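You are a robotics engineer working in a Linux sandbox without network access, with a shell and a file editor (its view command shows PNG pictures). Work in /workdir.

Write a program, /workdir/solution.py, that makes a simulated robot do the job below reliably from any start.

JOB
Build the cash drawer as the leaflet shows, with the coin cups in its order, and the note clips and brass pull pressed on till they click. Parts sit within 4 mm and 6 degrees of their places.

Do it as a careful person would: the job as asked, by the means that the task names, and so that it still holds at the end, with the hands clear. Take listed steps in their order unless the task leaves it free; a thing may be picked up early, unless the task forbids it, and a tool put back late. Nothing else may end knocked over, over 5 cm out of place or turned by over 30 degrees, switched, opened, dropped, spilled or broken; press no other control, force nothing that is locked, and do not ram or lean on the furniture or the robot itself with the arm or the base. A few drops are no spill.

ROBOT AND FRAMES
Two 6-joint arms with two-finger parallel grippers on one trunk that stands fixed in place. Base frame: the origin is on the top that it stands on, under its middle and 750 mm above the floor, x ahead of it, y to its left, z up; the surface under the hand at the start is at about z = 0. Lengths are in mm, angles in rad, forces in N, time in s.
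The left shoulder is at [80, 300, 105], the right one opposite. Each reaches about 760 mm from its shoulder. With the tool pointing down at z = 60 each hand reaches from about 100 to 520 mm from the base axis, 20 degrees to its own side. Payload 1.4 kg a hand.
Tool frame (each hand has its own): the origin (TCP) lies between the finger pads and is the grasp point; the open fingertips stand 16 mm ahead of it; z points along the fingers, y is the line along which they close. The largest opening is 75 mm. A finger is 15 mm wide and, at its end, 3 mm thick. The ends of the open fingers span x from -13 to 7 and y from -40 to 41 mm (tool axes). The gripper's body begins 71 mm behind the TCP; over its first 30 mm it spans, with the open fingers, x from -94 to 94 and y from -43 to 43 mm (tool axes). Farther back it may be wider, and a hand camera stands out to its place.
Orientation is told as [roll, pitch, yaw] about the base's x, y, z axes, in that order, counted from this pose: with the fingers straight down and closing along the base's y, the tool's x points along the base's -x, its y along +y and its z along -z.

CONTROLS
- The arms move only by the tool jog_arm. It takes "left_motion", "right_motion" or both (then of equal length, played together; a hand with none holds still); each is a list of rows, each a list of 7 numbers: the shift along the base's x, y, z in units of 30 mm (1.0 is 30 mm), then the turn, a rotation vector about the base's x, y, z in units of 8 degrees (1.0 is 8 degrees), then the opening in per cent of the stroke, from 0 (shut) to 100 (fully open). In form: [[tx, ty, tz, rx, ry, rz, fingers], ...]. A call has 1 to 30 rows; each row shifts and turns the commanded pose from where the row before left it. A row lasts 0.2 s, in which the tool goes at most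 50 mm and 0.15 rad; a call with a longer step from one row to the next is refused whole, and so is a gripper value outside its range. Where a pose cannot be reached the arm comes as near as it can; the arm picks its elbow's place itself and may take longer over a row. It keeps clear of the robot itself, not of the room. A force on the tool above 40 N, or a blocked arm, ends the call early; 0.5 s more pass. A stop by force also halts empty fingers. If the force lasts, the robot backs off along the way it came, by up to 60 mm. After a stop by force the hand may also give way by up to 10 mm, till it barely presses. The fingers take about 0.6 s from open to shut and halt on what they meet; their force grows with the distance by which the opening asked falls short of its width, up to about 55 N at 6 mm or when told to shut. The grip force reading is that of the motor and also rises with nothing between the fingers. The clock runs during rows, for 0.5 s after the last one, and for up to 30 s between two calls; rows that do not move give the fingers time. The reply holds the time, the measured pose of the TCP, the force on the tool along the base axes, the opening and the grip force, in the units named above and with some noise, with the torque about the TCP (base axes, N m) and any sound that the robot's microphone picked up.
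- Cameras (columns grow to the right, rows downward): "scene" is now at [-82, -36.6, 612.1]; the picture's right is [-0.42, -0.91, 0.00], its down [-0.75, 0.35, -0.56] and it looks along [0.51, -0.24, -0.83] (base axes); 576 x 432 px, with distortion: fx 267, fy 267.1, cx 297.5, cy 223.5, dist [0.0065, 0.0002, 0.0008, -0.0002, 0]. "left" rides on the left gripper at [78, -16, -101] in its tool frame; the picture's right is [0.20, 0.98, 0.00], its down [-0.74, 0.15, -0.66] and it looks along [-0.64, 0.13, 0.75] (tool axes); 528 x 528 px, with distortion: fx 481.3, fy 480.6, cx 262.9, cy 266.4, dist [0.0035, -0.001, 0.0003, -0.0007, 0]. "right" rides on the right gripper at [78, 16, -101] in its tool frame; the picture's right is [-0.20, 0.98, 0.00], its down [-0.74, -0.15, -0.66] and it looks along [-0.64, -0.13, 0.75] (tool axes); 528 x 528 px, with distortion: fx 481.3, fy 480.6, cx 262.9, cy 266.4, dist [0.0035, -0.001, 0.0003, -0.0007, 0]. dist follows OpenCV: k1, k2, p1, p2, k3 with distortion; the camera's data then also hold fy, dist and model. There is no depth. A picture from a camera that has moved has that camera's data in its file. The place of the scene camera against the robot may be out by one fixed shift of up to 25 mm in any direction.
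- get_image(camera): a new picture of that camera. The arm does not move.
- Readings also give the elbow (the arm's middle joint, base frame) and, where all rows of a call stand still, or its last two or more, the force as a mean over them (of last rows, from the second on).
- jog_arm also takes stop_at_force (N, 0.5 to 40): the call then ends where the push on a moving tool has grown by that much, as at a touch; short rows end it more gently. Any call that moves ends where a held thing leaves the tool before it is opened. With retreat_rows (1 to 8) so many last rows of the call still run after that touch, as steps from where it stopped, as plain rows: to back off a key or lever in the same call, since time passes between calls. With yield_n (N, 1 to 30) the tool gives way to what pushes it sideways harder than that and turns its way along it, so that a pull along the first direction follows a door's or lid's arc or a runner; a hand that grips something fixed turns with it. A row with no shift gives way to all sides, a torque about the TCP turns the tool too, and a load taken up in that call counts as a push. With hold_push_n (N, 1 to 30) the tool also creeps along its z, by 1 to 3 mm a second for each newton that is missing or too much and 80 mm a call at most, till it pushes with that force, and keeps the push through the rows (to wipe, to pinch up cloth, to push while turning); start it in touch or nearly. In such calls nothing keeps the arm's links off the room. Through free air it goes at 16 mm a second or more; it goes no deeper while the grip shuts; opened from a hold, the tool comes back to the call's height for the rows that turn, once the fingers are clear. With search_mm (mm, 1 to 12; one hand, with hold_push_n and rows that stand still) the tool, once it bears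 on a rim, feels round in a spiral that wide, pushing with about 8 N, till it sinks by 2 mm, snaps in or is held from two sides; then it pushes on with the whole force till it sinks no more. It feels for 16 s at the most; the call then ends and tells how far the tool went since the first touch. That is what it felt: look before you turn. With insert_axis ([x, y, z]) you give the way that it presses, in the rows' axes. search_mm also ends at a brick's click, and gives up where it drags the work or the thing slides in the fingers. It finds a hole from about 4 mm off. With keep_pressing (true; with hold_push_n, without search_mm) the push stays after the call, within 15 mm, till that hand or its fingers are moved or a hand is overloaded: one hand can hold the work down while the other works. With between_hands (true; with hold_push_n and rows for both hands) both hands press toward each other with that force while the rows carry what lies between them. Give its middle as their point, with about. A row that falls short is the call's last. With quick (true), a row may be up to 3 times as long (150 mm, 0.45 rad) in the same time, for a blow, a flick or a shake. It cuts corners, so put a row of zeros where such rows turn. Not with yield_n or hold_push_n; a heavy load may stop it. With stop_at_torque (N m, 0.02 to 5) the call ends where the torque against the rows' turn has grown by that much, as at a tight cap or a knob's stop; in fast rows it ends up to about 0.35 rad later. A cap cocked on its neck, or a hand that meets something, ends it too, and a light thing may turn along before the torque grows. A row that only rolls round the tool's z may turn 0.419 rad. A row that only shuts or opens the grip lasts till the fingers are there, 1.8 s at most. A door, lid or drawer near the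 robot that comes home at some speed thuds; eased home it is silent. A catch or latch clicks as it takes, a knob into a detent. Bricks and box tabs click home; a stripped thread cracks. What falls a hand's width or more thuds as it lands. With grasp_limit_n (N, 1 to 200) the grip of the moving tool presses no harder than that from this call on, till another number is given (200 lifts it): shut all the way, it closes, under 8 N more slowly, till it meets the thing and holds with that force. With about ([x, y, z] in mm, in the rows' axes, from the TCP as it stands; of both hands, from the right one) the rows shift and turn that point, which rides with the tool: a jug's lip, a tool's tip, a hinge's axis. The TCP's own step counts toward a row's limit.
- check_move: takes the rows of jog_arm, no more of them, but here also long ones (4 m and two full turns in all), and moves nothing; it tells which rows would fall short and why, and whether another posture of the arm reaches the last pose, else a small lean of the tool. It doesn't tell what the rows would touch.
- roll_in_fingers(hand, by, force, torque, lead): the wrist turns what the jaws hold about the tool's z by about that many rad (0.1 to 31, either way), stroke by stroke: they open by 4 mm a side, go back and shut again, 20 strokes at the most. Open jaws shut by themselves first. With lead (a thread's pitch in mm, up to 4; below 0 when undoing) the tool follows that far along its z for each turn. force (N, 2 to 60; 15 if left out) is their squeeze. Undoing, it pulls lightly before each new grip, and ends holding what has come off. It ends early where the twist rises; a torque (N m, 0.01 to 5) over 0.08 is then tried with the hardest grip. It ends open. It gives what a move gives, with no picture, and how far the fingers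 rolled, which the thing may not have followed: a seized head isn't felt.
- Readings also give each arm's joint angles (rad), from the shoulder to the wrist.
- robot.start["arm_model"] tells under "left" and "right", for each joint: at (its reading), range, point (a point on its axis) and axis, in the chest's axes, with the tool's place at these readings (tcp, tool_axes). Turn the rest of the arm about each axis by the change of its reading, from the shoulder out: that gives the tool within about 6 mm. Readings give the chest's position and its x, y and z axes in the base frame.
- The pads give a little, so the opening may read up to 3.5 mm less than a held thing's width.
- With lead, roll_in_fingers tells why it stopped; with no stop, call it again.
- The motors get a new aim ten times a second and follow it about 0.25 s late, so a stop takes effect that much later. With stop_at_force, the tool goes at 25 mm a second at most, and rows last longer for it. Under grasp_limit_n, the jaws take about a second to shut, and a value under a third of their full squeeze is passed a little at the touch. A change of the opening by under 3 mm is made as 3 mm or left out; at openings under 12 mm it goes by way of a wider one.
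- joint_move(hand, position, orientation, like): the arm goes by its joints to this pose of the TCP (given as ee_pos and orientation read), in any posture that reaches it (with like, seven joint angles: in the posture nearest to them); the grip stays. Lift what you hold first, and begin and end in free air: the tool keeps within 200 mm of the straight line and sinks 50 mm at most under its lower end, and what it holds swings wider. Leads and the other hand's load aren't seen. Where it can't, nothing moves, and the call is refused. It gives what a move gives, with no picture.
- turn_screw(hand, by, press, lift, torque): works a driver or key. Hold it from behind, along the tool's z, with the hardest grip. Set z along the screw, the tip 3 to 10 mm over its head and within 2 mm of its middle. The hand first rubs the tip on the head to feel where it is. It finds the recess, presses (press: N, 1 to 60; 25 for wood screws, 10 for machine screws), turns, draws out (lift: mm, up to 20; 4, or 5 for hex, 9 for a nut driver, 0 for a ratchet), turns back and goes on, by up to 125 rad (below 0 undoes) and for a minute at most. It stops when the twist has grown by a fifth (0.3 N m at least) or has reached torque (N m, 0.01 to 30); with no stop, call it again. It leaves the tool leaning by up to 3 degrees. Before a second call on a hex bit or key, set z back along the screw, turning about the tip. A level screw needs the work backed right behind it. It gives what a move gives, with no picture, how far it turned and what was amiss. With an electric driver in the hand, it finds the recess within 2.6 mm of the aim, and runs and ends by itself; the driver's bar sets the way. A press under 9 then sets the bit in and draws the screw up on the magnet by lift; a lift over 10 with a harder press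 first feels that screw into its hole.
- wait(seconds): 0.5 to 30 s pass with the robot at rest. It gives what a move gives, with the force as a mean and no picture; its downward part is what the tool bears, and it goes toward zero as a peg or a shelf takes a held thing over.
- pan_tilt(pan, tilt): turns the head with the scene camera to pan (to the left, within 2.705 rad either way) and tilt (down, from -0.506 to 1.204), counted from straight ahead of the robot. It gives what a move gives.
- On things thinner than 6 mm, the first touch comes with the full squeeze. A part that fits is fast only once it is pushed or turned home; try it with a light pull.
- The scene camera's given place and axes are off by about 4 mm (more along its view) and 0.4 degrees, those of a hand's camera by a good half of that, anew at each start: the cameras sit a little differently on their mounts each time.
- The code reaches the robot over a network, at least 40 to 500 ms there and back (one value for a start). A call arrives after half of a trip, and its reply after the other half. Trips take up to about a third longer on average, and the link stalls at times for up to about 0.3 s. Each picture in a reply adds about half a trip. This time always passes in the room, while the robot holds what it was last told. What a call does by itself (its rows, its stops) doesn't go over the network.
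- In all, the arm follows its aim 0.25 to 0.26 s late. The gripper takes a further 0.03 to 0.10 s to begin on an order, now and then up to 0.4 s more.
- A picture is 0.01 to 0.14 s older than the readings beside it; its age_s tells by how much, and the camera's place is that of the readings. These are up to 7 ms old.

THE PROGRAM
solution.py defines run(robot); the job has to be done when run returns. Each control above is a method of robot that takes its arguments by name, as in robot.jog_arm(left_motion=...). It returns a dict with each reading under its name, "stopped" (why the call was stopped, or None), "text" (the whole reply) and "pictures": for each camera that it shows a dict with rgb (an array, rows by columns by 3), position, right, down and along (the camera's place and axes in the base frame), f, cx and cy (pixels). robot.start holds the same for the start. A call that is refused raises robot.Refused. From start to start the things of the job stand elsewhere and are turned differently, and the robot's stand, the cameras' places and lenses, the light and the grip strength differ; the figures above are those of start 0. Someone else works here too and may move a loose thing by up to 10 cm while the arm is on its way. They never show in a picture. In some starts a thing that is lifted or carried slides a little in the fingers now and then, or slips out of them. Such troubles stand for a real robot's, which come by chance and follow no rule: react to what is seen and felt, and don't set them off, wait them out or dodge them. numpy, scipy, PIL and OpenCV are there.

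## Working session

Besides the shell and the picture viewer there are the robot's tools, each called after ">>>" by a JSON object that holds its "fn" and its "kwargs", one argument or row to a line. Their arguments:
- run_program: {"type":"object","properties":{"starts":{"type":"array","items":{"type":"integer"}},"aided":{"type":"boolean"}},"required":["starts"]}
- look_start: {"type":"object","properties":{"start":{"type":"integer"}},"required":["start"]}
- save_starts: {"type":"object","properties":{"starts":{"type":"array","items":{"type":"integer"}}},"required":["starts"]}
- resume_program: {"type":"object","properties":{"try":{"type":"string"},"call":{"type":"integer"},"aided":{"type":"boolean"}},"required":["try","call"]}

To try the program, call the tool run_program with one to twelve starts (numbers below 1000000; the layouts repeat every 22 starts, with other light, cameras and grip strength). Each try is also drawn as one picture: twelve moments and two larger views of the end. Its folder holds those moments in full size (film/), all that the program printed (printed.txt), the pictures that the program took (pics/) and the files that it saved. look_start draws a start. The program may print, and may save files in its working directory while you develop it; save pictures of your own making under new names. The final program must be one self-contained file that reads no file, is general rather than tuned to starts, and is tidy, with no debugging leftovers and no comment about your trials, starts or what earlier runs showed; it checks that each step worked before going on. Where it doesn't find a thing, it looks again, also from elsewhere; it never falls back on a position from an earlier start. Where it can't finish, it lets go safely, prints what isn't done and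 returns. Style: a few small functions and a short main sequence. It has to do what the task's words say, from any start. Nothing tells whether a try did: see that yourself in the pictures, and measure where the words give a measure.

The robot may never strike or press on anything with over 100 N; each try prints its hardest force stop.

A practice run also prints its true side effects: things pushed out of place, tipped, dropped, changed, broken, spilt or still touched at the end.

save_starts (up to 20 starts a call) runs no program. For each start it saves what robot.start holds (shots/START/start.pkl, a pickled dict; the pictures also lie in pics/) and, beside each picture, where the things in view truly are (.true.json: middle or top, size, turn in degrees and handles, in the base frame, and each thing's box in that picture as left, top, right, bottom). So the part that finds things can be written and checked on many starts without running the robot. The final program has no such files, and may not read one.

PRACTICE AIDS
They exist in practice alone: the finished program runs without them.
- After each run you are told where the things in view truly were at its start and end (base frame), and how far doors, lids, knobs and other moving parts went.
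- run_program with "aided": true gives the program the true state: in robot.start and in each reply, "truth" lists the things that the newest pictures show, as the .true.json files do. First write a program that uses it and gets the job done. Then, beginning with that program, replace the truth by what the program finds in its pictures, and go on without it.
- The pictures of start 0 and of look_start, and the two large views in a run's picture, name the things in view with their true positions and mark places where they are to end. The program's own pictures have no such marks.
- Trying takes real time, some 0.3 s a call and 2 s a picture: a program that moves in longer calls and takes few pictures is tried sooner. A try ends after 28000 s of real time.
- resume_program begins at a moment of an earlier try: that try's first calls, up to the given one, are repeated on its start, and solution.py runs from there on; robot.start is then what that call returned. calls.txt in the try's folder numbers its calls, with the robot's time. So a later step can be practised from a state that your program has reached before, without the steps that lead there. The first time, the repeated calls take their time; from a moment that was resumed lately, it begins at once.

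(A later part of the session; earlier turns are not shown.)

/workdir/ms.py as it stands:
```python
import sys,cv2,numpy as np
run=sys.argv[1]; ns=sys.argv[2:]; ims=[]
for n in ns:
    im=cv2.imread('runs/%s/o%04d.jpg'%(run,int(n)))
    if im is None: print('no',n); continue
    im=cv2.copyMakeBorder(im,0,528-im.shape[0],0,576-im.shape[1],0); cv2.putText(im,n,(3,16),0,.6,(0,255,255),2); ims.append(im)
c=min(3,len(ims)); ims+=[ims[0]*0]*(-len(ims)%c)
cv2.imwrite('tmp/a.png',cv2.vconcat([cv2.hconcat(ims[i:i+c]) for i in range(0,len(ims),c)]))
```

```bash
cd /workdir && for s in 40 34; do echo == $s; grep -v "^  fit\|^  weigh\|^ examine" runs/035_start$s/log.txt | head -150 | cut -c1-220; done
```

```text
== 40
  right b [-11.41   3.59  -1.95] d [-0.93 -0.43 -0.48 -2.62 -1.1   1.64] k [-0.25  0.69  0.07 -0.76  0.39 -0.08] mount [-0.37  1.93  1.47  0.27  0.01  0.07]
  left b [20.05  3.77  5.27] d [0.45 0.04 1.79 2.88 2.43 4.89] k [ 0.05  1.23 -0.59 -0.13  0.38  0.13] mount [-0.03  0.15 -0.35 -0.3   0.05  0.  ]
 NOT CONFIRMED note clip [54]
 NOT CONFIRMED note clip [58]
 NOT CONFIRMED note clip [62]
find red cup [62]
FOUND red cup [69] (340.4 -10.1 -0.1 | -0.01 -0.41 -3.18)
find green cup [69]
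FOUND green cup [78] (162.3 -306.6 -0.1 | -0.30 -0.05 -36.77)
find blue cup [78]
FOUND blue cup [85] (259.4 9.5 0.2 | -0.17 -0.33 -91.06)
find yellow cup [85]
FOUND yellow cup [91] (156.9 170.6 0.1 | 0.41 0.29 -2.96)
find black cup [91]
FOUND black cup [98] (94.1 48.1 0.2 | -0.25 -0.06 -75.67)
find white cup [98]
FOUND white cup [105] (313.5 107.6 -0.2 | 0.18 -0.47 41.49)
find note clip [105]
FOUND note clip [109] (463.7 179.6 50.4 | -5.12 -0.01 52.10)
find note clip [109]
FOUND note clip [117] (439.0 70.1 12.8 | -90.07 0.01 2.31)
find note clip [117]
FOUND note clip [129] (103.7 -88.0 12.9 | -89.97 -0.05 80.19)
CHECKPOINT ready 129 t=377
HAS MOVED brass pull [133]
locate brass pull [133]
LOCATED brass pull [137] (417.3 -5.0 30.2 | -0.10 0.37 -0.21)
LEG back board  right grasp 27 tilt 8 skew 0 -> home tilt 8 1s
 hold [149] width 11.6 (-0.1 -1.1 0.1 | -0.03 -0.09 -0.05)
   in hand [151] (-0.9 -0.1 0.0 | 0.88 0.23 0.16) off (-45.6 -343.8 19.1 | 0.64 1.52 -0.05)
   in hand [154] (-1.3 -0.1 0.4 | 0.30 -0.01 0.18) off (2.7 -2.0 73.5 | -0.18 -1.30 -0.34)
   in hand [156] (-1.5 -0.1 0.4 | 0.03 -0.03 0.20) off (0.5 -0.4 63.2 | 0.40 -0.69 0.03)
   in hand [161] (-1.4 -0.1 0.3 | -0.03 -0.03 0.17) off (1.0 0.1 50.5 | 0.05 -0.17 -0.01)
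   step [161] [0. 0.] top 50.6 (1.0 0.1 50.5 | 0.05 -0.17 -0.01) F 6 0 1
   in hand [163] (-1.3 -0.1 0.1 | -0.05 0.07 0.20) off (0.5 -0.5 42.4 | 0.15 0.07 -0.20)
   step [163] [0. 0.] top 42.8 (0.5 -0.5 42.4 | 0.15 0.07 -0.20) F 6 0 1
   in hand [165] (-1.5 -0.1 0.0 | -0.03 -0.21 0.15) off (-0.1 -0.5 34.4 | -0.50 -0.05 -0.04)
   step [165] [0. 0.] top 35.7 (-0.1 -0.5 34.4 | -0.50 -0.05 -0.04) F 6 1 1
   in hand [167] (-1.3 -0.1 -0.1 | -0.02 -0.16 0.15) off (0.5 0.0 27.4 | 0.07 -0.06 -0.06)
   step [167] [0. 0.] top 27.5 (0.5 0.0 27.4 | 0.07 -0.06 -0.06) F 1 2 2
   in hand [169] (-1.2 -0.1 -0.3 | 0.01 -0.09 0.15) off (0.3 0.4 20.0 | 0.10 -0.21 -0.13)
   step [169] [0. 0.] top 20.2 (0.3 0.4 20.0 | 0.10 -0.21 -0.13) F 3 1 2
   in hand [171] (-1.2 -0.1 -0.3 | 0.02 -0.07 0.16) off (0.4 0.5 11.5 | 0.13 -0.23 -0.07)
   step [171] [0. 0.] top 11.8 (0.4 0.5 11.5 | 0.13 -0.23 -0.07) F -2 0 0
   in hand [173] (-1.1 -0.1 -0.4 | -0.01 -0.02 0.18) off (0.5 0.4 4.5 | 0.05 -0.02 -0.16)
   step [173] [0. 0.] top 4.7 (0.5 0.4 4.5 | 0.05 -0.02 -0.16) F 1 1 2
   in hand [175] (-1.1 -0.1 -0.4 | 0.01 -0.05 0.16) off (0.5 -0.1 0.3 | 0.14 -0.19 -0.18)
   step [175] [0. 0.] top 0.6 (0.5 -0.1 0.3 | 0.14 -0.19 -0.18) F 2 1 4
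   in hand [177] (-1.1 -0.1 -0.5 | 0.04 -0.17 0.16) off (0.5 0.2 -0.1 | -0.11 -0.19 -0.17)
   step [177] [0. 0.] top 0.1 (0.5 0.2 -0.1 | -0.11 -0.19 -0.17) F 5 1 8
   WORKED to 0.1 [177] (0.5 0.2 -0.1 | -0.11 -0.19 -0.17)
 PLACED [182] True False (0.8 0.4 0.3 | -0.04 -0.00 -0.18) 1.3
CHECKPOINT FITTED back board 182 t=480
HAS MOVED brass pull [186]
locate brass pull [186]
LOCATED brass pull [190] (417.4 -5.0 30.1 | -0.03 0.37 -0.20)
LEG cross rail  right grasp 21 tilt 0 skew 0 -> home tilt 0 1s
 hold [202] width 5.0 (1.2 0.3 0.9 | 0.06 0.19 0.30)
   in hand [204] (-1.5 -0.1 -1.0 | -0.15 -1.58 -0.24) off (48.6 -344.6 19.9 | -0.65 0.83 -0.26)
   in hand [207] (-1.7 -0.1 -0.5 | -0.19 -2.01 -0.27) off (1.7 -0.8 72.8 | -0.73 -0.25 -0.23)
   in hand [209] (-1.8 -0.1 -0.2 | -0.23 -2.25 -0.30) off (-0.3 0.1 59.9 | -0.49 0.11 0.14)
   in hand [213] (-1.8 -0.2 0.0 | -0.24 -2.34 -0.32) off (1.1 0.3 48.5 | -0.18 -0.20 0.26)
   step [213] [0. 0.] top 49.0 (1.1 0.3 48.5 | -0.18 -0.20 0.26) F 0 0 2
   in hand [215] (-1.9 -0.2 0.2 | -0.25 -2.43 -0.35) off (1.0 0.5 40.4 | 0.10 -0.12 0.21)
   step [215] [0. 0.] top 40.6 (1.0 0.5 40.4 | 0.10 -0.12 0.21) F -1 1 3
   in hand [217] (-1.9 -0.2 0.3 | -0.28 -2.44 -0.38) off (0.8 0.7 31.9 | 0.03 -0.14 0.32)
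   step [217] [0. 0.] top 32.0 (0.8 0.7 31.9 | 0.03 -0.14 0.32) F 1 2 2
   in hand [219] (-1.9 -0.2 0.2 | -0.31 -2.47 -0.41) off (0.8 -0.0 23.3 | -0.00 0.15 0.27)
   step [219] [0. 0.] top 23.3 (0.8 -0.0 23.3 | -0.00 0.15 0.27) F -1 2 2
   in hand [221] (-2.1 -0.2 0.7 | -0.27 -2.51 -0.52) off (0.6 0.2 12.7 | 0.01 0.09 0.37)
   step [221] [0. 0.] top 12.7 (0.6 0.2 12.7 | 0.01 0.09 0.37) F 1 1 3
   in hand [223] (-2.2 -0.2 1.0 | -0.25 -2.49 -0.56) off (0.6 0.5 3.9 | 0.06 -0.09 0.40)
   step [223] [0. 0.] top 4.1 (0.6 0.5 3.9 | 0.06 -0.09 0.40) F -1 -1 2
   in hand [225] (-1.9 -0.2 1.7 | -0.22 -3.61 -0.48) off (0.6 0.6 -1.8 | -1.03 -0.15 0.32)
   step [225] [0. 0.] top 0.7 (0.6 0.6 -1.8 | -1.03 -0.15 0.32) F -1 -1 6
   in hand [227] (-1.9 -0.2 2.4 | -0.26 -4.78 -0.36) off (0.5 0.4 -2.6 | -0.83 -0.17 0.37)
   step [227] [0. 0.] top -0.6 (0.5 0.4 -2.6 | -0.83 -0.17 0.37) F 2 2 11
   WORKED to -0.6 [227] (0.5 0.4 -2.6 | -0.83 -0.17 0.37)
 PLACED [232] True False (0.2 0.8 -0.4 | -0.28 0.03 -0.20) 1.6
CHECKPOINT FITTED cross rail 232 t=577
HAS MOVED brass pull [236]
locate brass pull [236]
LOCATED brass pull [240] (417.4 -5.2 30.1 | 0.00 0.35 -0.18)
LEG divider  right grasp 12 tilt 0 skew 0 -> home tilt 0 0s
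 hold [250] width 5.3 (-1.0 -1.1 0.1 | -0.04 -0.05 0.17)
   in hand [252] (0.3 0.0 -0.6 | -0.47 -2.18 -0.24) off (-25.1 -391.6 25.0 | -0.29 -1.91 -89.91)
   in hand [255] (0.4 0.0 -0.6 | -0.34 -1.80 -0.20) off (-0.7 -0.0 72.0 | -0.03 0.45 0.31)
   in hand [257] (0.3 -0.0 -0.5 | -0.26 -1.72 -0.16) off (-0.7 0.4 59.8 | -0.09 0.13 -0.28)
   in hand [259] (-0.0 -0.0 -0.3 | -0.21 -1.34 -0.10) off (-1.3 -0.0 51.2 | -0.20 0.64 -0.34)
   step [259] [-0.8  0. ] top 52.2 (-1.3 -0.0 51.2 | -0.20 0.64 -0.34) F 2 2 3
   in hand [261] (-0.2 -0.1 0.0 | -0.18 -1.11 -0.06) off (-1.5 -0.4 44.4 | -0.07 0.57 0.03)
   step [261] [-0.8  0. ] top 45.4 (-1.5 -0.4 44.4 | -0.07 0.57 0.03) F 6 3 1
   in hand [263] (-0.2 -0.1 0.0 | -0.14 -1.19 -0.02) off (-1.6 -0.2 39.2 | -0.16 0.41 -0.10)
   step [263] [-0.8  0. ] top 39.9 (-1.6 -0.2 39.2 | -0.16 0.41 -0.10) F -0 -0 1
   in hand [265] (-0.2 -0.1 0.2 | -0.13 -1.30 -0.02) off (-1.8 -0.5 32.3 | -0.12 0.39 0.02)
   step [265] [-0.8  0. ] top 32.9 (-1.8 -0.5 32.3 | -0.12 0.39 0.02) F -0 -0 2
   in hand [267] (-0.2 -0.1 0.1 | -0.09 -1.53 -0.01) off (-2.0 -0.5 25.2 | -0.22 0.29 -0.01)
   step [267] [-0.8  0. ] top 25.7 (-2.0 -0.5 25.2 | -0.22 0.29 -0.01) F -0 -2 2
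   in hand [269] (-0.1 -0.1 0.1 | -0.07 -1.37 0.03) off (-2.4 -0.8 17.7 | -0.37 0.84 -0.04)
   step [269] [-0.8  0. ] top 19.2 (-2.4 -0.8 17.7 | -0.37 0.84 -0.04) F -1 -0 2
   in hand [271] (-0.1 -0.1 0.1 | -0.05 -1.42 0.05) off (-2.7 -0.5 16.2 | -0.44 0.85 -0.08)
   step [271] [-0.8  0. ] top 17.7 (-2.7 -0.5 16.2 | -0.44 0.85 -0.08) F 4 1 9
   slide [274] [1.7 0. ] -> [-1.59 -0.94 18.26] F 0 1 4
   in hand [276] (-0.1 -0.0 0.1 | -0.06 -1.36 0.09) off (-3.3 -0.8 16.4 | 0.02 0.20 -0.05)
   step [276] [-1.59 -0.94] top 16.7 (-3.3 -0.8 16.4 | 0.02 0.20 -0.05) F 6 2 4
   slide [277] [-3.3  0. ] -> [-3.77  0.36 16.92] F -1 -2 4
   in hand [279] (-0.1 -0.0 0.1 | -0.05 -1.42 0.08) off (-3.4 -0.2 16.3 | -0.02 0.08 -0.15)
   step [279] [-3.77  0.36] top 16.5 (-3.4 -0.2 16.3 | -0.02 0.08 -0.15) F 4 2 9
   slide [282] [-2.   2.5] -> [-2.87  1.75 17.  ] F -6 -6 4
   in hand [284] (-0.1 -0.0 0.2 | -0.01 -1.40 0.06) off (-3.3 0.6 16.3 | -0.11 -0.00 0.14)
   step [284] [-2.87  1.75] top 16.3 (-3.3 0.6 16.3 | -0.11 -0.00 0.14) F 5 1 5
   slide [285] [-2.  -2.5] -> [-1.88 -2.25 16.57] F -0 1 4
   in hand [287] (-0.0 -0.0 0.1 | 0.01 -1.46 0.08) off (-2.9 -0.9 16.0 | 0.27 0.14 0.07)
   step [287] [-1.88 -2.25] top 16.2 (-2.9 -0.9 16.0 | 0.27 0.14 0.07) F 2 0 8
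   slide [290] [-0.4 -2.5] -> [-1.6  -1.99 16.57] F 3 2 4
   in hand [292] (-0.0 -0.0 0.1 | 0.00 -1.54 0.10) off (-2.5 -0.1 15.8 | 0.49 0.36 -0.01)
   step [292] [-1.6  -1.99] top 16.4 (-2.5 -0.1 15.8 | 0.49 0.36 -0.01) F 5 1 7
   slide [295] [-0.4  2.5] -> [-2.31  1.33 17.43] F 2 -0 3
   in hand [297] (0.0 -0.0 0.1 | 0.04 -1.38 0.12) off (-2.7 0.3 15.8 | 0.23 0.43 -0.37)
   step [297] [-2.31  1.33] top 16.5 (-2.7 0.3 15.8 | 0.23 0.43 -0.37) F 7 0 5
   slide [300] [1.7 1.4] -> [-0.29  0.15 17.17] F -2 -1 2
   in hand [302] (0.0 -0.0 0.1 | 0.05 -1.21 0.12) off (-1.7 0.6 15.7 | 0.09 0.92 -0.00)
   step [302] [-0.29  0.15] top 17.3 (-1.7 0.6 15.7 | 0.09 0.92 -0.00) F 6 2 4
   slide [305] [-3.8  1.4] -> [-3.33  0.92 17.81] F 5 -1 4
   in hand [307] (0.0 -0.0 0.1 | 0.09 -1.19 0.11) off (-2.3 0.7 16.3 | 0.26 0.00 -0.14)
   step [307] [-3.33  0.92] top 16.3 (-2.3 0.7 16.3 | 0.26 0.00 -0.14) F 6 0 6
   slide [309] [-3.8 -1.4] -> [-3.08 -1.29 16.88] F 3 2 4
   in hand [311] (0.0 -0.0 0.1 | 0.10 -1.26 0.09) off (-2.5 0.3 16.3 | 0.26 -0.06 0.02)
   step [311] [-3.08 -1.29] top 16.5 (-2.5 0.3 16.3 | 0.26 -0.06 0.02) F 2 -1 8
   slide [314] [ 2.2 -1.4] -> [ 0.04 -0.9  17.  ] F -1 4 2
   in hand [316] (-0.0 -0.0 0.2 | 0.09 -1.13 0.07) off (-1.3 0.1 15.7 | 0.12 0.98 0.10)
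   step [316] [ 0.04 -0.9 ] top 17.3 (-1.3 0.1 15.7 | 0.12 0.98 0.10) F 5 1 6
   slide [319] [3.2 0. ] -> [ 0.97 -0.47 18.25] F 1 0 4
   in hand [321] (0.0 -0.0 0.2 | 0.11 -1.07 0.02) off (-0.5 0.1 15.6 | 0.10 0.97 -0.03)
   step [321] [ 0.97 -0.47] top 17.2 (-0.5 0.1 15.6 | 0.10 0.97 -0.03) F 5 1 3
   slide [324] [-4.8  0. ] -> [-3.84 -0.15 17.88] F 6 1 5
   in hand [326] (-0.0 -0.0 0.1 | 0.09 -0.92 0.04) off (-1.6 0.2 16.4 | 0.34 0.12 -0.11)
   step [326] [-3.84 -0.15] top 16.7 (-1.6 0.2 16.4 | 0.34 0.12 -0.11) F 6 1 4
   slide [329] [-2.72  4.  ] -> [-2.18  2.3  16.83] F 0 -5 4
   in hand [331] (0.0 -0.0 0.1 | 0.12 -0.98 0.03) off (-1.7 1.1 16.4 | -0.23 0.05 -0.24)
   step [331] [-2.18  2.3 ] top 16.5 (-1.7 1.1 16.4 | -0.23 0.05 -0.24) F 1 -1 8
   slide [334] [-2.72 -4.  ] -> [-2.34 -2.97 16.89] F 3 3 4
   in hand [336] (0.0 -0.0 0.1 | 0.11 -1.11 0.00) off (-1.9 -0.4 16.5 | 0.25 -0.02 0.35)
   step [336] [-2.34 -2.97] top 16.5 (-1.9 -0.4 16.5 | 0.25 -0.02 0.35) F 3 1 10
   slide [339] [-0.16 -4.  ] -> [-0.73 -2.48 16.86] F -3 1 1
   in hand [341] (0.1 -0.0 0.1 | 0.11 -1.13 0.01) off (-1.5 -1.1 16.1 | 0.70 0.27 0.27)
   step [341] [-0.73 -2.48] top 16.6 (-1.5 -1.1 16.1 | 0.70 0.27 0.27) F 2 -0 9
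   slide [344] [-0.16  4.  ] -> [-1.61  2.25 17.72] F 4 -2 4
   in hand [346] (0.1 -0.0 0.1 | 0.15 -1.00 -0.02) off (-1.3 0.2 15.9 | -0.11 0.75 -0.14)
   step [346] [-1.61  2.25] top 17.2 (-1.3 0.2 15.9 | -0.11 0.75 -0.14) F 6 1 4
== 34
  right b [ 3.    2.1  -2.41] d [ 0.7  -0.33 -0.51  0.51  0.53 -2.34] k [-0.21 -0.09 -0.39  0.15 -0.02  0.41] mount [-1.42 -1.31 -2.46 -0.01 -0.08  0.01]
  left b [ 1.21 -0.65 -0.07] d [-0.12 -0.33  0.94 -0.92  0.91  2.11] k [-0.12  0.41 -0.24 -0.05  0.09  0.24] mount [-1.55  1.01  0.39 -0.1  -0.02  0.07]
 NOT CONFIRMED brass pull [51]
find red cup [57]
FOUND red cup [64] (261.5 -34.4 -0.0 | 0.12 -0.21 -127.92)
find green cup [64]
FOUND green cup [70] (176.3 -167.4 -0.1 | 0.11 -0.58 -161.82)
find blue cup [70]
FOUND blue cup [77] (71.5 89.8 0.0 | 0.22 0.25 -53.18)
find yellow cup [77]
FOUND yellow cup [84] (159.3 -41.2 0.3 | -0.11 -0.05 -99.93)
find black cup [84]
FOUND black cup [90] (144.7 117.2 -0.2 | 0.56 -0.11 84.67)
find white cup [90]
FOUND white cup [96] (249.3 60.9 -0.4 | 0.70 -0.31 -9.55)
find brass pull [96]
FOUND brass pull [100] (465.2 -69.3 16.2 | 0.02 -0.03 -58.58)
CHECKPOINT ready 100 t=291
LEG back board  right grasp 33 tilt 16 skew 0 -> home tilt 16 2s
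 hold [113] width 11.5 (1.0 0.3 1.5 | -0.01 0.27 0.14)
   in hand [115] (-1.5 -0.0 -2.1 | 0.33 -0.15 -0.04) off (-42.5 -345.3 24.7 | 0.10 0.67 0.01)
   in hand [118] (-1.7 -0.0 -2.2 | 0.31 -0.32 -0.03) off (2.8 -0.3 74.4 | -0.16 -0.53 -0.07)
   in hand [120] (-1.7 -0.0 -2.3 | 0.29 -0.36 -0.04) off (1.6 1.4 59.0 | 0.25 -0.06 -0.16)
   in hand [125] (-1.7 -0.0 -2.5 | 0.26 -0.37 -0.01) off (1.3 0.9 49.4 | 0.24 -0.11 -0.19)
   step [125] [0. 0.] top 50.0 (1.3 0.9 49.4 | 0.24 -0.11 -0.19) F 1 0 2
   in hand [127] (-1.7 -0.0 -2.5 | 0.23 -0.40 -0.01) off (0.6 0.9 41.3 | 0.19 -0.15 -0.05)
   step [127] [0. 0.] top 41.8 (0.6 0.9 41.3 | 0.19 -0.15 -0.05) F 6 1 0
   in hand [129] (-1.7 -0.0 -2.5 | 0.21 -0.44 0.03) off (0.5 0.4 33.7 | 0.18 -0.14 0.00)
   step [129] [0. 0.] top 34.2 (0.5 0.4 33.7 | 0.18 -0.14 0.00) F 3 2 2
   in hand [131] (-1.7 -0.0 -2.5 | 0.20 -0.43 0.05) off (0.4 0.3 26.1 | -0.08 -0.31 0.02)
   step [131] [0. 0.] top 26.4 (0.4 0.3 26.1 | -0.08 -0.31 0.02) F 0 1 1
   in hand [133] (-1.7 -0.0 -2.5 | 0.19 -0.42 0.06) off (0.5 0.2 18.1 | 0.02 -0.32 -0.07)
   step [133] [0. 0.] top 18.2 (0.5 0.2 18.1 | 0.02 -0.32 -0.07) F -0 0 2
   in hand [135] (-1.7 -0.0 -2.5 | 0.20 -0.43 0.06) off (0.5 0.4 10.5 | 0.04 -0.10 0.07)
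   step [135] [0. 0.] top 10.6 (0.5 0.4 10.5 | 0.04 -0.10 0.07) F -0 0 2
   in hand [137] (-1.7 -0.0 -2.6 | 0.22 -0.42 0.06) off (0.4 0.1 2.0 | 0.06 -0.18 -0.01)
   step [137] [0. 0.] top 2.2 (0.4 0.1 2.0 | 0.06 -0.18 -0.01) F 0 0 2
   in hand [139] (-1.7 -0.0 -2.6 | 0.21 -0.48 0.08) off (0.5 0.1 0.3 | -0.09 -0.19 -0.02)
   step [139] [0. 0.] top 0.5 (0.5 0.1 0.3 | -0.09 -0.19 -0.02) F 3 1 8
   WORKED to 0.5 [139] (0.5 0.1 0.3 | -0.09 -0.19 -0.02)
 PLACED [144] True False (0.8 -0.5 0.2 | -0.02 0.12 -0.21) 1.5
CHECKPOINT FITTED back board 144 t=376
LEG cross rail  right grasp 27 tilt 8 skew 0 -> home tilt 8 1s
 hold [155] width 5.0 (-0.8 -2.0 0.8 | 0.47 -0.26 -0.34)
   in hand [157] (-1.7 0.0 -0.8 | -0.03 -2.22 -0.18) off (48.0 -345.6 19.0 | -1.72 1.10 0.38)
   in hand [160] (-2.2 0.0 -0.9 | -0.17 -3.54 -0.45) off (1.9 -2.1 71.0 | -1.43 -0.23 0.14)
   in hand [162] (-2.5 0.0 -0.6 | -0.27 -4.03 -0.57) off (1.2 0.1 60.0 | -0.50 -0.49 0.46)
   in hand [167] (-2.6 -0.0 -0.4 | -0.37 -4.41 -0.68) off (2.3 -0.2 49.0 | -0.40 -0.18 -0.28)
   step [167] [0. 0.] top 50.0 (2.3 -0.2 49.0 | -0.40 -0.18 -0.28) F 0 -1 2
   in hand [169] (-2.8 -0.1 -0.1 | -0.44 -4.71 -0.71) off (0.3 0.0 41.3 | -0.22 -0.46 0.39)
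   step [169] [0. 0.] top 41.8 (0.3 0.0 41.3 | -0.22 -0.46 0.39) F 5 1 1
   in hand [171] (-2.9 -0.1 -0.0 | -0.51 -4.73 -0.74) off (1.0 3.4 35.6 | 1.31 -0.44 -0.01)
   step [171] [0. 0.] top 38.8 (1.0 3.4 35.6 | 1.31 -0.44 -0.01) F -1 -1 6
   in hand [173] (-3.2 -0.1 -0.0 | -0.58 -4.00 -0.77) off (1.0 2.9 33.2 | 2.09 -0.27 0.17)
   step [173] [0. 0.] top 38.3 (1.0 2.9 33.2 | 2.09 -0.27 0.17) F 0 0 5
   slide [174] [2.5 0. ] -> [ 0.96  2.43 36.49] F -4 2 0
   in hand [176] (-3.3 -0.1 -0.0 | -0.67 -2.91 -0.83) off (1.6 5.2 32.7 | 2.54 -0.63 0.27)
   step [176] [0.96 2.43] top 38.9 (1.6 5.2 32.7 | 2.54 -0.63 0.27) F 3 -4 4
   slide [177] [-2.5  0. ] -> [-2.31  1.71 37.71] F 5 2 3
   in hand [179] (-3.6 -0.1 0.0 | -0.70 -1.26 -0.74) off (-1.0 4.8 31.8 | 3.33 0.11 -0.43)
   step [179] [-2.31  1.71] top 39.9 (-1.0 4.8 31.8 | 3.33 0.11 -0.43) F -5 -4 1
   slide [180] [-1.2  2.5] -> [-1.02  1.72 39.92] F 1 1 3
   in hand [182] (-3.9 -0.1 -0.0 | -0.68 0.64 -0.64) off (-1.9 4.6 31.9 | 3.77 0.20 -0.61)
   step [182] [-1.02  1.72] top 41.0 (-1.9 4.6 31.9 | 3.77 0.20 -0.61) F 0 -3 2
   slide [185] [-1.2 -2.5] -> [-1.2  -0.42 40.29] F 1 4 1
   in hand [187] (-3.7 -0.1 -0.1 | -0.66 1.38 -0.67) off (0.2 2.9 36.4 | 2.31 -0.33 -0.10)
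   step [187] [-1.2  -0.42] top 42.0 (0.2 2.9 36.4 | 2.31 -0.33 -0.10) F -0 -3 0
   slide [190] [ 0.4 -2.5] -> [-0.3  -3.58 38.94] F -0 -1 2
   in hand [192] (-3.5 -0.1 -0.2 | -0.68 1.63 -0.70) off (0.1 -2.5 29.1 | 0.44 0.18 0.43)
   step [192] [-0.3  -3.58] top 30.2 (0.1 -2.5 29.1 | 0.44 0.18 0.43) F 0 -1 3
   in hand [194] (-3.5 -0.1 -0.3 | -0.70 1.65 -0.75) off (0.1 -2.6 19.4 | -0.01 0.47 0.37)
   step [194] [ 0.14 -2.56] top 19.4 (0.1 -2.6 19.4 | -0.01 0.47 0.37) F 1 -1 3
   in hand [196] (-3.4 -0.1 -0.3 | -0.70 1.76 -0.73) off (-0.1 -3.1 9.1 | 0.07 0.50 0.29)
   step [196] [ 0.14 -2.56] top 9.3 (-0.1 -3.1 9.1 | 0.07 0.50 0.29) F 1 -1 2
   in hand [198] (-3.2 -0.1 0.2 | -0.70 0.36 -0.62) off (0.0 -2.9 2.2 | -1.92 0.38 0.45)
   step [198] [ 0.14 -2.56] top 6.9 (0.0 -2.9 2.2 | -1.92 0.38 0.45) F 1 0 7
   slide [199] [ 2.64 -2.56] -> [-0.01 -3.36  4.97] F -8 -1 3
   in hand [201] (-2.9 -0.1 0.8 | -0.61 -2.04 -0.44) off (-0.0 -3.7 -1.3 | -2.85 0.27 0.31)
   step [201] [-0.01 -3.36] top 5.6 (-0.0 -3.7 -1.3 | -2.85 0.27 0.31) F 3 4 4
   slide [203] [-2.36 -2.56] -> [-2.22 -3.46  5.8 ] F 5 1 6
   in hand [205] (-2.9 -0.1 0.7 | -0.52 -3.93 -0.50) off (0.1 -3.2 1.2 | -2.74 -0.63 0.34)
   step [205] [-2.22 -3.46] top 7.9 (0.1 -3.2 1.2 | -2.74 -0.63 0.34) F 3 4 4
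   slide [206] [-1.06 -0.06] -> [-1.09 -1.53  7.66] F 4 -2 3
   in hand [208] (-2.4 -0.1 1.0 | -0.54 -4.54 -0.34) off (-0.0 -2.9 -1.3 | -2.11 -0.42 0.31)
   step [208] [-1.09 -1.53] top 3.9 (-0.0 -2.9 -1.3 | -2.11 -0.42 0.31) F -4 3 4
   in hand [210] (-1.9 -0.1 1.2 | -0.70 -6.39 -0.36) off (0.1 -2.7 -1.4 | -2.56 -0.38 0.39)
   step [210] [-0.08 -2.73] top 4.8 (0.1 -2.7 -1.4 | -2.56 -0.38 0.39) F -3 3 8
   WORKED to 4.8 [210] (0.1 -2.7 -1.4 | -2.56 -0.38 0.39)
 PLACED [215] True False (-0.2 -0.3 -1.8 | 0.05 -0.21 0.02) 2.0
CHECKPOINT FITTED cross rail 215 t=514
LEG divider  right grasp 12 tilt 0 skew 0 -> home tilt 0 0s
 hold [228] width 5.4 (0.6 -1.3 1.2 | 0.30 0.32 0.05)
   in hand [230] (-1.0 0.0 -0.4 | 0.15 -1.38 -0.05) off (-25.2 -390.2 22.9 | -1.19 -0.55 -89.88)
   in hand [233] (-1.3 -0.0 -0.1 | 0.19 -1.35 -0.01) off (0.2 -0.7 71.7 | -0.37 -0.04 0.29)
   in hand [235] (-1.6 -0.0 0.2 | 0.15 -1.11 0.01) off (-0.3 -0.6 60.0 | -0.33 0.18 -0.21)
   in hand [238] (-1.4 -0.0 0.1 | 0.11 -1.28 -0.00) off (-0.9 0.0 48.3 | -0.07 -0.03 -0.17)
   step [238] [-0.8  0. ] top 48.4 (-0.9 0.0 48.3 | -0.07 -0.03 -0.17) F 0 -0 2
   in hand [240] (-1.5 -0.1 0.1 | 0.06 -1.38 -0.02) off (-1.0 -0.3 38.2 | -0.01 -0.02 0.06)
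   step [240] [-0.8  0. ] top 38.3 (-1.0 -0.3 38.2 | -0.01 -0.02 0.06) F -0 2 3
   in hand [242] (-1.8 -0.1 0.3 | 0.01 -1.68 -0.05) off (-0.9 -0.2 28.6 | -0.01 -0.23 -0.17)
   step [242] [-0.8  0. ] top 29.0 (-0.9 -0.2 28.6 | -0.01 -0.23 -0.17) F -0 0 2
   in hand [244] (-1.8 -0.1 0.3 | 0.01 -2.14 -0.13) off (-0.9 -0.4 20.0 | -0.04 -0.56 0.03)
   step [244] [-0.8  0. ] top 20.9 (-0.9 -0.4 20.0 | -0.04 -0.56 0.03) F 1 0 2
   in hand [246] (-1.8 -0.1 0.4 | 0.03 -2.00 -0.15) off (-1.4 -0.0 15.3 | 0.00 -0.04 -0.07)
   step [246] [-0.8  0. ] top 15.3 (-1.4 -0.0 15.3 | 0.00 -0.04 -0.07) F 2 1 7
   in hand [248] (-1.6 -0.1 0.3 | 0.03 -2.05 -0.15) off (-1.7 -0.0 15.1 | -0.01 -0.21 -0.07)
   step [248] [-0.8  0. ] top 15.4 (-1.7 -0.0 15.1 | -0.01 -0.21 -0.07) F 2 1 11
   slide [251] [1.7 0. ] -> [-0.45 -0.15 15.11] F -7 -1 1
   in hand [253] (-1.9 -0.1 0.4 | 0.03 -1.80 -0.14) off (-1.3 0.1 14.6 | 0.04 0.61 0.21)
   step [253] [-0.45 -0.15] top 15.6 (-1.3 0.1 14.6 | 0.04 0.61 0.21) F 4 1 11
   slide [254] [-3.3  0. ] -> [-2.42  0.26 15.87] F 6 1 7
   in hand [256] (-1.7 -0.1 0.5 | 0.00 -1.71 -0.12) off (-2.0 0.3 14.8 | 0.07 0.25 -0.11)
   step [256] [-2.42  0.26] top 15.3 (-2.0 0.3 14.8 | 0.07 0.25 -0.11) F 4 -1 11
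   slide [258] [-2.   2.5] -> [-1.96  1.63 15.38] F -1 -3 5
   in hand [260] (-1.7 -0.1 0.4 | -0.01 -1.59 -0.12) off (-2.0 0.4 14.8 | -0.02 0.09 -0.16)
   step [260] [-1.96  1.63] top 14.9 (-2.0 0.4 14.8 | -0.02 0.09 -0.16) F 5 1 13
   slide [261] [-2.  -2.5] -> [-1.43 -1.74 15.36] F 5 4 5
   in hand [263] (-1.8 -0.1 0.4 | -0.03 -1.62 -0.12) off (-2.0 0.0 14.9 | 0.14 0.07 0.06)
   step [263] [-1.43 -1.74] top 15.0 (-2.0 0.0 14.9 | 0.14 0.07 0.06) F 2 1 11
   slide [266] [-0.4 -2.5] -> [-1.08 -1.71 15.44] F 4 4 8
   in hand [268] (-1.8 -0.1 0.4 | -0.07 -1.56 -0.11) off (-1.9 -0.6 14.7 | 0.27 0.38 -0.08)
   step [268] [-1.08 -1.71] top 15.4 (-1.9 -0.6 14.7 | 0.27 0.38 -0.08) F 4 0 11
   slide [271] [-0.4  2.5] -> [-1.47  1.78 15.92] F 5 -1 6
   in hand [273] (-1.8 -0.1 0.4 | -0.03 -1.38 -0.10) off (-1.9 0.1 14.7 | 0.16 0.35 -0.33)
   step [273] [-1.47  1.78] top 15.3 (-1.9 0.1 14.7 | 0.16 0.35 -0.33) F 6 -1 9
   slide [276] [1.7 1.4] -> [-1.07  1.23 16.13] F -4 -1 3
   in hand [278] (-1.8 -0.1 0.4 | -0.02 -1.29 -0.08) off (-2.0 0.4 14.9 | 0.01 -0.01 -0.23)
   step [278] [-1.07  1.23] top 14.9 (-2.0 0.4 14.9 | 0.01 -0.01 -0.23) F 6 0 6
   slide [279] [-3.8  1.4] -> [-3.15  0.79 15.7 ] F 7 -0 5
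   in hand [281] (-1.7 -0.1 0.4 | -0.03 -1.24 -0.08) off (-2.3 0.4 15.0 | 0.12 -0.22 -0.25)
   step [281] [-3.15  0.79] top 15.4 (-2.3 0.4 15.0 | 0.12 -0.22 -0.25) F 3 0 10
   slide [283] [-3.8 -1.4] -> [-3.13 -1.2  16.14] F -2 0 5
   in hand [285] (-1.9 -0.1 0.5 | -0.03 -1.21 -0.08) off (-2.7 -0.2 15.3 | 0.32 -0.52 0.17)
   step [285] [-3.13 -1.2 ] top 16.2 (-2.7 -0.2 15.3 | 0.32 -0.52 0.17) F -1 1 9
   slide [288] [ 2.2 -1.4] -> [ 0.15 -0.7  15.32] F -2 3 2
   in hand [290] (-1.9 -0.1 0.5 | -0.08 -1.13 -0.10) off (-1.2 0.1 14.7 | 0.20 0.34 0.19)
   step [290] [ 0.15 -0.7 ] top 15.3 (-1.2 0.1 14.7 | 0.20 0.34 0.19) F 1 -0 9
   slide [293] [3.2 0. ] -> [-0.2  -0.4  16.57] F -6 -1 3
   in hand [295] (-1.8 -0.1 0.4 | -0.04 -1.13 -0.08) off (-1.8 -0.2 14.8 | 0.01 0.14 -0.38)
   step [295] [-0.2 -0.4] top 15.1 (-1.8 -0.2 14.8 | 0.01 0.14 -0.38) F 5 0 5
   slide [297] [-4.8  0. ] -> [-4.14 -0.47 15.34] F -0 -0 3
   in hand [299] (-1.9 -0.1 0.5 | -0.06 -1.17 -0.09) off (-2.3 -0.2 15.1 | 0.19 -0.44 -0.18)
   step [299] [-4.14 -0.47] top 15.8 (-2.3 -0.2 15.1 | 0.19 -0.44 -0.18) F 2 0 10
   slide [302] [-2.72  4.  ] -> [-2.49  2.67 15.91] F 6 -2 6
   in hand [304] (-2.0 -0.1 0.5 | 0.00 -0.94 -0.10) off (-2.4 1.0 15.0 | -0.46 0.15 -0.19)
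   step [304] [-2.49  2.67] top 15.3 (-2.4 1.0 15.0 | -0.46 0.15 -0.19) F 2 0 10
   slide [307] [-2.72 -4.  ] -> [-2.   -2.66 15.65] F 4 4 4
   in hand [309] (-1.8 -0.1 0.5 | -0.05 -1.12 -0.07) off (-2.8 -0.0 15.1 | 0.12 -0.00 0.38)
   step [309] [-2.   -2.66] top 15.1 (-2.8 -0.0 15.1 | 0.12 -0.00 0.38) F 1 2 8
   slide [312] [-0.16 -4.  ] -> [-1.63 -2.22 15.39] F -5 2 3
```

```bash
cd /workdir && for s in 40 34; do echo == $s; grep -v "^  fit\|^   step\|^   slide\|in hand" runs/035_start$s/log.txt | awk '/LEG divider/{f=1} f' | head -70 | cut -c1-200; done
```

```text
== 40
LEG divider  right grasp 12 tilt 0 skew 0 -> home tilt 0 0s
 hold [250] width 5.3 (-1.0 -1.1 0.1 | -0.04 -0.05 0.17)
   WORKED to 4.0 [358] (1.6 1.1 3.8 | -0.42 0.10 0.08)
 PLACED [363] True False (0.5 0.5 -0.7 | 0.15 0.09 -0.01) 1.1
CHECKPOINT FITTED divider 363 t=817
HAS MOVED brass pull [367]
locate brass pull [367]
LOCATED brass pull [372] (417.5 -5.2 30.1 | 0.04 0.33 -0.17)
LEG divider  right grasp 12 tilt 1 skew 0 -> home tilt 0 0s
 hold [383] width 5.4 (1.3 -0.7 0.4 | 0.06 0.19 -0.07)
   [386] stopped in row 4 (right hand): the held thing left the tool; the commanded pose is now the measured one
FOLLOW FAILED from [-0.9   0.38  1.61  1.23  1.6   0.64] to [0.14 0.18 1.64 1.4  1.59 0.1 ] at [-0.9   0.34  1.41  1.43  1.59  0.63] cmd [-0.9   0.34  1.41  1.43  1.59  0.63] (272.8 -541.9 127.5 | 179
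TRAVEL FAILED the right arm was stopped: stopped in row 4 (right hand): the held thing left the tool; the commanded pose is now the measured one [386] right [-0.9   0.34  1.41  1.43  1.59  0.63] (272.
divider: the right arm was stopped: stopped in row 4 (right hand): the held thing left the tool; the commanded pose is now the measured one
RECOVER [386] [('left', 75.0, False), ('right', 0.0, True)]
FOLLOW FAILED from [-0.9   0.34  1.41  1.43  1.59  0.63] to [-0.9   0.34  1.41  1.43  1.59  0.63] at [-0.9   0.34  1.41  1.43  1.59  0.63] cmd [-0.9   0.34  1.41  1.43  1.59  0.63] (272.8 -541.6 127.3
locate divider [391]
 NOT CONFIRMED divider [395]
find divider [395]
 examine [ 272.92 -559.87   45.  ] [395]
  weigh 397 0.58/43 score 71 rival 71 (345.6 -805.6 28.7 | -0.23 -3.06 -173.61) 
  weigh 399 0.56/83 score 15 rival 14 (359.6 -876.0 17.5 | -58.49 2.52 -1.35) 
  weigh 401 0.69/93 score 28 rival 23 (355.6 -883.6 23.6 | -100.76 -10.20 168.19) 
  weigh 403 0.67/61 score 27 rival 15 (349.4 -744.0 27.5 | 0.27 -4.49 -175.96) 
  weigh 405 0.56/98 score 64 rival 57 (357.0 -777.3 27.6 | 6.68 5.20 -170.13) 
  weigh 407 0.63/57 score 56 rival 52 (462.1 -797.0 24.1 | -5.13 0.19 -175.70) 
FOUND divider [407] (356.5 -743.6 28.9 | -5.76 -0.75 179.26)
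LOCATED divider [407] (356.5 -743.6 28.9 | -5.76 -0.75 179.26)
LEG divider  right grasp 26 tilt 24 skew 0 -> (160.0 110.0 23.0 | 0.00 0.00 -7.56) 3s
divider: the fingers shut to 0.0 mm
RECOVER [420] [('left', 75.0, False), ('right', 0.0, False)]
locate divider [424]
 NOT CONFIRMED divider [428]
find divider [428]
 examine [ 356.13 -743.65   28.88] [428]
  weigh 430 0.48/105 score -18 rival -23 (357.0 -737.0 18.9 | -4.44 2.31 -178.15) 
  weigh 432 0.40/96 score -21 rival -39 (357.3 -732.9 27.5 | -9.13 3.82 -178.24) 
 examine [ 429.64 -778.69   15.  ] [436]
  weigh 438 0.38/77 score -11 rival -20 (360.9 -734.8 28.2 | -10.66 -3.50 178.97) 
  weigh 440 0.66/75 score 50 rival 44 (437.6 -810.2 24.6 | 9.10 -2.47 173.40) 
  weigh 442 0.79/76 score 29 rival 26 (303.2 -744.8 25.6 | -19.13 0.56 -179.99) 
  weigh 444 0.65/86 score 22 rival 21 (304.3 -733.5 30.8 | -0.33 -2.03 -179.95) 
 examine [ 519.91 -136.47   15.  ] [444]
  weigh 446 0.57/51 score 35 rival 32 (554.7 -51.6 6.6 | 94.55 -2.10 -98.82) 
  weigh 448 0.00/0 score 6 rival 6 (356.1 -743.6 28.9 | -6.81 -0.08 -179.84) 
 examine [ 524.76 -105.5    15.  ] [448]
  weigh 450 0.43/90 score 48 rival 44 (560.4 -122.9 8.8 | 90.49 -1.68 -175.00) 
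  weigh 452 0.49/59 score 26 rival 22 (553.8 -82.3 6.5 | -86.54 -4.66 -104.19) 
  weigh 457 0.57/43 score 3 rival 1 (364.6 -767.6 4.1 | 96.15 4.00 -6.19) 
  weigh 459 0.63/29 score 18 rival 18 (89.0 -818.1 25.4 | 5.86 1.06 -88.22) 
  weigh 465 0.58/7 score 11 rival 10 (-54.0 -781.0 23.3 | -0.33 -0.63 177.54) 
  weigh 467 0.63/11 score 18 rival 17 (31.8 -890.1 19.7 | 2.97 0.15 178.10) 
  weigh 472 0.67/6 score 4 rival 0 (-77.5 -639.4 2.2 | 89.70 -0.77 -100.37) 
  weigh 478 0.00/0 score 7 rival 6 (220.0 -730.6 23.0 | 0.00 0.00 -175.00) 
  weigh 480 0.00/0 score 7 rival 5 (-53.4 -416.6 23.0 | 0.00 0.00 180.00) 
  weigh 482 0.63/14 score 21 rival 19 (589.9 -95.8 31.4 | 3.06 5.38 178.85) 
  weigh 488 0.63/39 score 21 rival 21 (-98.0 -109.0 29.2 | 3.51 2.24 -137.50) 
  weigh 491 0.76/77 score 17 rival 8 (432.2 -61.9 25.6 | -1.02 0.66 -179.98) 
 examine [432.24 -61.9   25.58] [491]
  weigh 493 0.56/58 score 49 rival 48 (540.9 -93.7 4.3 | -87.44 1.81 -70.24) 
  weigh 495 0.00/0 score 6 rival 6 (356.1 -743.6 28.9 | -6.81 -0.08 -179.84) 
  weigh 503 0.53/33 score 10 rival 8 (393.7 271.9 22.0 | 4.55 0.59 -89.98) 
  weigh 505 0.56/78 score 20 rival 19 (403.4 282.3 32.0 | -6.55 4.75 86.01) 
divider: it is nowhere to be seen
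RECOVER [519] [('left', 75.0, False), ('right', 75.0, False)]
locate divider [523]
find divider [523]
 examine [514.82 -21.55  15.  ] [528]
  weigh 530 0.53/93 score 41 rival 38 (502.0 -94.9 20.1 | 2.96 -0.63 90.04) 
  weigh 532 0.41/49 score 40 rival 39 (544.9 -105.7 10.2 | 86.84 -3.83 119.80) 
== 34
LEG divider  right grasp 12 tilt 0 skew 0 -> home tilt 0 0s
 hold [228] width 5.4 (0.6 -1.3 1.2 | 0.30 0.32 0.05)
   WORKED to 16.1 [339] (-1.3 0.1 14.5 | -0.01 0.91 -0.06)
   WORKED to 16.3 [468] (-2.1 1.2 15.0 | -1.31 0.69 0.85)
   WORKED to 78.2 [608] (10.5 4.8 77.7 | -0.43 -0.34 0.01)
divider: it does not go in
RECOVER [608] [('left', 74.9, False), ('right', 5.4, True)]
FOLLOW FAILED from [1.34 0.25 1.88 1.1  1.53 0.37] to [1.34 0.22 1.67 1.34 1.53 0.37] at [1.32 0.25 1.58 1.37 1.53 0.35] cmd [1.33 0.19 1.66 1.34 1.53 0.36] (116.1 -16.9 117.3 | 179.56 -3.73 -121.85)
FOLLOW FAILED from [1.31 0.29 1.48 1.42 1.53 0.35] to [1.31 0.29 1.48 1.42 1.53 0.35] at [1.3  0.33 1.39 1.46 1.53 0.35] cmd [1.31 0.29 1.48 1.42 1.53 0.35] (126.7 5.2 136.5 | 179.27 -2.84 -122.30)
locate divider [619]
FOLLOW FAILED from [1.3  0.33 1.39 1.46 1.53 0.35] to [ 1.41 -0.04  1.72  1.46  1.56  0.41] at [1.38 0.01 1.64 1.49 1.56 0.39] cmd [ 1.41 -0.07  1.74  1.44  1.57  0.43] (93.0 -63.3 167.4 | 179.96 0.59
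TRAVEL FAILED the right arm was held back [620] right [1.38 0.01 1.64 1.49 1.56 0.39] (93.0 -63.3 167.4 | 179.96 0.59 -120.52) -> [ 1.41 -0.04  1.72  1.46  1.56  0.41] (83.1 -75.4 159.2 | 179.93 -0.02
divider: the right arm was held back
RECOVER [620] [('left', 74.9, False), ('right', 29.2, False)]
locate divider [624]
LOCATED divider [626] (108.8 -29.3 23.0 | -0.53 -0.01 58.81)
LEG divider  right grasp 12 tilt 1 skew 0 -> home tilt 0 0s
 hold [640] width 5.4 (0.7 0.8 1.2 | -0.08 -0.25 0.08)
   WORKED to 18.9 [856] (-19.3 0.6 17.8 | -1.09 0.59 0.02)
   WORKED to 20.9 [968] (-1.1 1.2 20.4 | -0.55 -0.30 0.26)
   WORKED to 20.1 [1090] (-2.8 0.9 19.3 | -0.96 0.49 0.05)
divider: it does not go in
RECOVER [1090] [('left', 74.9, False), ('right', 5.0, True)]
locate divider [1104]
 NOT CONFIRMED divider [1108]
find divider [1108]
 examine [ 321.11 -415.46   22.54] [1108]
  weigh 1110 0.47/27 score 16 rival 15 (594.8 -173.8 23.0 | 2.26 2.64 4.27) 
  weigh 1112 0.46/60 score -34 rival -45 (320.8 -422.9 25.1 | 4.90 7.99 6.89) 
 examine [ 519.6  -176.74   15.  ] [1116]
  weigh 1118 0.60/63 score 37 rival 28 (556.1 -136.8 12.7 | -91.10 -0.34 -120.34) 
  weigh 1120 0.54/51 score 33 rival 31 (595.8 -185.1 2.4 | 88.58 -0.26 -179.22) 
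 examine [520.6  -47.17  15.  ] [1120]
  weigh 1122 0.53/81 score 51 rival 39 (500.3 -144.0 25.8 | 3.79 1.72 88.45) 
  weigh 1124 0.00/0 score -14 rival -14 (321.1 -415.5 22.5 | 0.13 -1.08 0.94) 
 examine [ 433.7  -803.39   15.  ] [1124]
  weigh 1127 0.62/54 score 28 rival 28 (480.4 -819.1 24.5 | 2.15 0.36 8.01) 
  weigh 1129 0.71/60 score 45 rival 43 (257.0 -906.0 30.0 | 0.46 0.33 -0.37) 
  weigh 1131 0.61/105 score 25 rival 20 (258.7 -909.7 34.8 | -7.50 3.13 -3.22) 
  weigh 1133 0.68/101 score 70 rival 67 (263.8 -903.1 32.6 | 2.11 2.16 -2.15) 
  weigh 1135 0.71/93 score 22 rival 21 (251.9 -911.6 38.1 | 9.15 -0.90 179.58) 
  weigh 1137 0.70/71 score -25 rival -29 (253.8 -913.2 43.4 | 15.62 5.28 -171.54) 
  weigh 1147 0.62/14 score 12 rival 9 (-156.6 -753.9 27.9 | 3.09 2.78 -133.12) 
  weigh 1163 0.79/21 score 16 rival 13 (-62.0 -877.6 24.7 | -1.55 -2.22 -138.61) 
  weigh 1170 0.66/30 score 10 rival 8 (-162.8 -184.7 24.5 | 1.27 3.38 15.61) 
  weigh 1180 0.75/3 score 2 rival 2 (-253.0 -170.1 3.3 | 90.09 0.18 174.62) 
  weigh 1192 0.61/4 score 10 rival 9 (-190.1 -493.2 22.7 | -0.04 -0.47 85.00) 
  weigh 1200 0.74/48 score 27 rival 14 (399.9 233.9 20.4 | -4.50 -0.27 90.09) 
  weigh 1207 0.48/25 score -7 rival -8 (-238.6 128.3 19.2 | 78.93 -4.24 107.18) 
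divider: it is nowhere to be seen
RECOVER [1207] [('left', 74.9, False), ('right', 74.5, False)]
locate divider [1211]
find divider [1211]
 examine [520.81 -47.05  15.  ] [1216]
  weigh 1219 0.48/81 score 45 rival 40 (500.4 -147.7 23.7 | -2.23 1.02 88.92) 
  weigh 1221 0.61/47 score 34 rival 27 (529.7 -191.1 34.0 | 3.30 -2.29 93.26) 
 examine [ 524.15 -174.09   15.  ] [1221]
  weigh 1225 0.59/57 score 33 rival 28 (582.4 -135.4 7.9 | -95.96 2.69 -157.32) 
 examine [275.73 148.91  15.  ] [1225]
  weigh 1229 0.61/57 score 20 rival 18 (399.9 98.9 30.5 | 2.42 1.97 -92.59) 
  weigh 1239 0.68/28 score 10 rival 8 (-166.4 -198.8 23.1 | 0.22 -3.27 -162.94) 
  weigh 1249 0.63/47 score 20 rival 6 (399.3 257.8 22.9 | 9.66 2.79 -89.73) 
 examine [398.03 255.23  15.6 ] [1249]
  weigh 1251 0.60/17 score 11 rival 10 (592.6 185.4 23.2 | -0.72 0.21 19.86) 
  weigh 1259 0.63/37 score -29 rival -42 (-221.7 124.7 -8.0 | 92.93 2.54 103.18) 
  weigh 1273 0.64/7 score 11 rival 11 (-112.8 -713.6 26.4 | -1.88 -1.61 69.09) 
  weigh 1280 0.55/12 score 6 rival 4 (311.6 -802.8 3.0 | 88.58 -2.06 -154.92) 
  weigh 1284 0.72/5 score 19 rival 18 (221.4 -837.6 22.6 | 0.04 0.52 0.72) 
  weigh 1288 0.66/40 score 56 rival 46 (313.6 -802.8 24.1 | -3.99 1.74 -167.92) 
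  weigh 1290 0.57/35 score 40 rival 35 (383.3 -823.8 31.2 | -1.92 0.68 -170.04) 
```

```bash
cd /workdir; ls runs/035_start40/o03[89]*.jpg | tr '\n' ' '; python ms.py 035_start40 385 390 393 395 397 399
```

```text
runs/035_start40/o0385.jpg runs/035_start40/o0393.jpg runs/035_start40/o0395.jpg runs/035_start40/o0397.jpg runs/035_start40/o0399.jpg no 390[ WARN:0@0.010] global loadsave.cpp:275 findDecoder imread_('runs/035_start40/o0390.jpg'): can't open/read file: check file path/integrity
```

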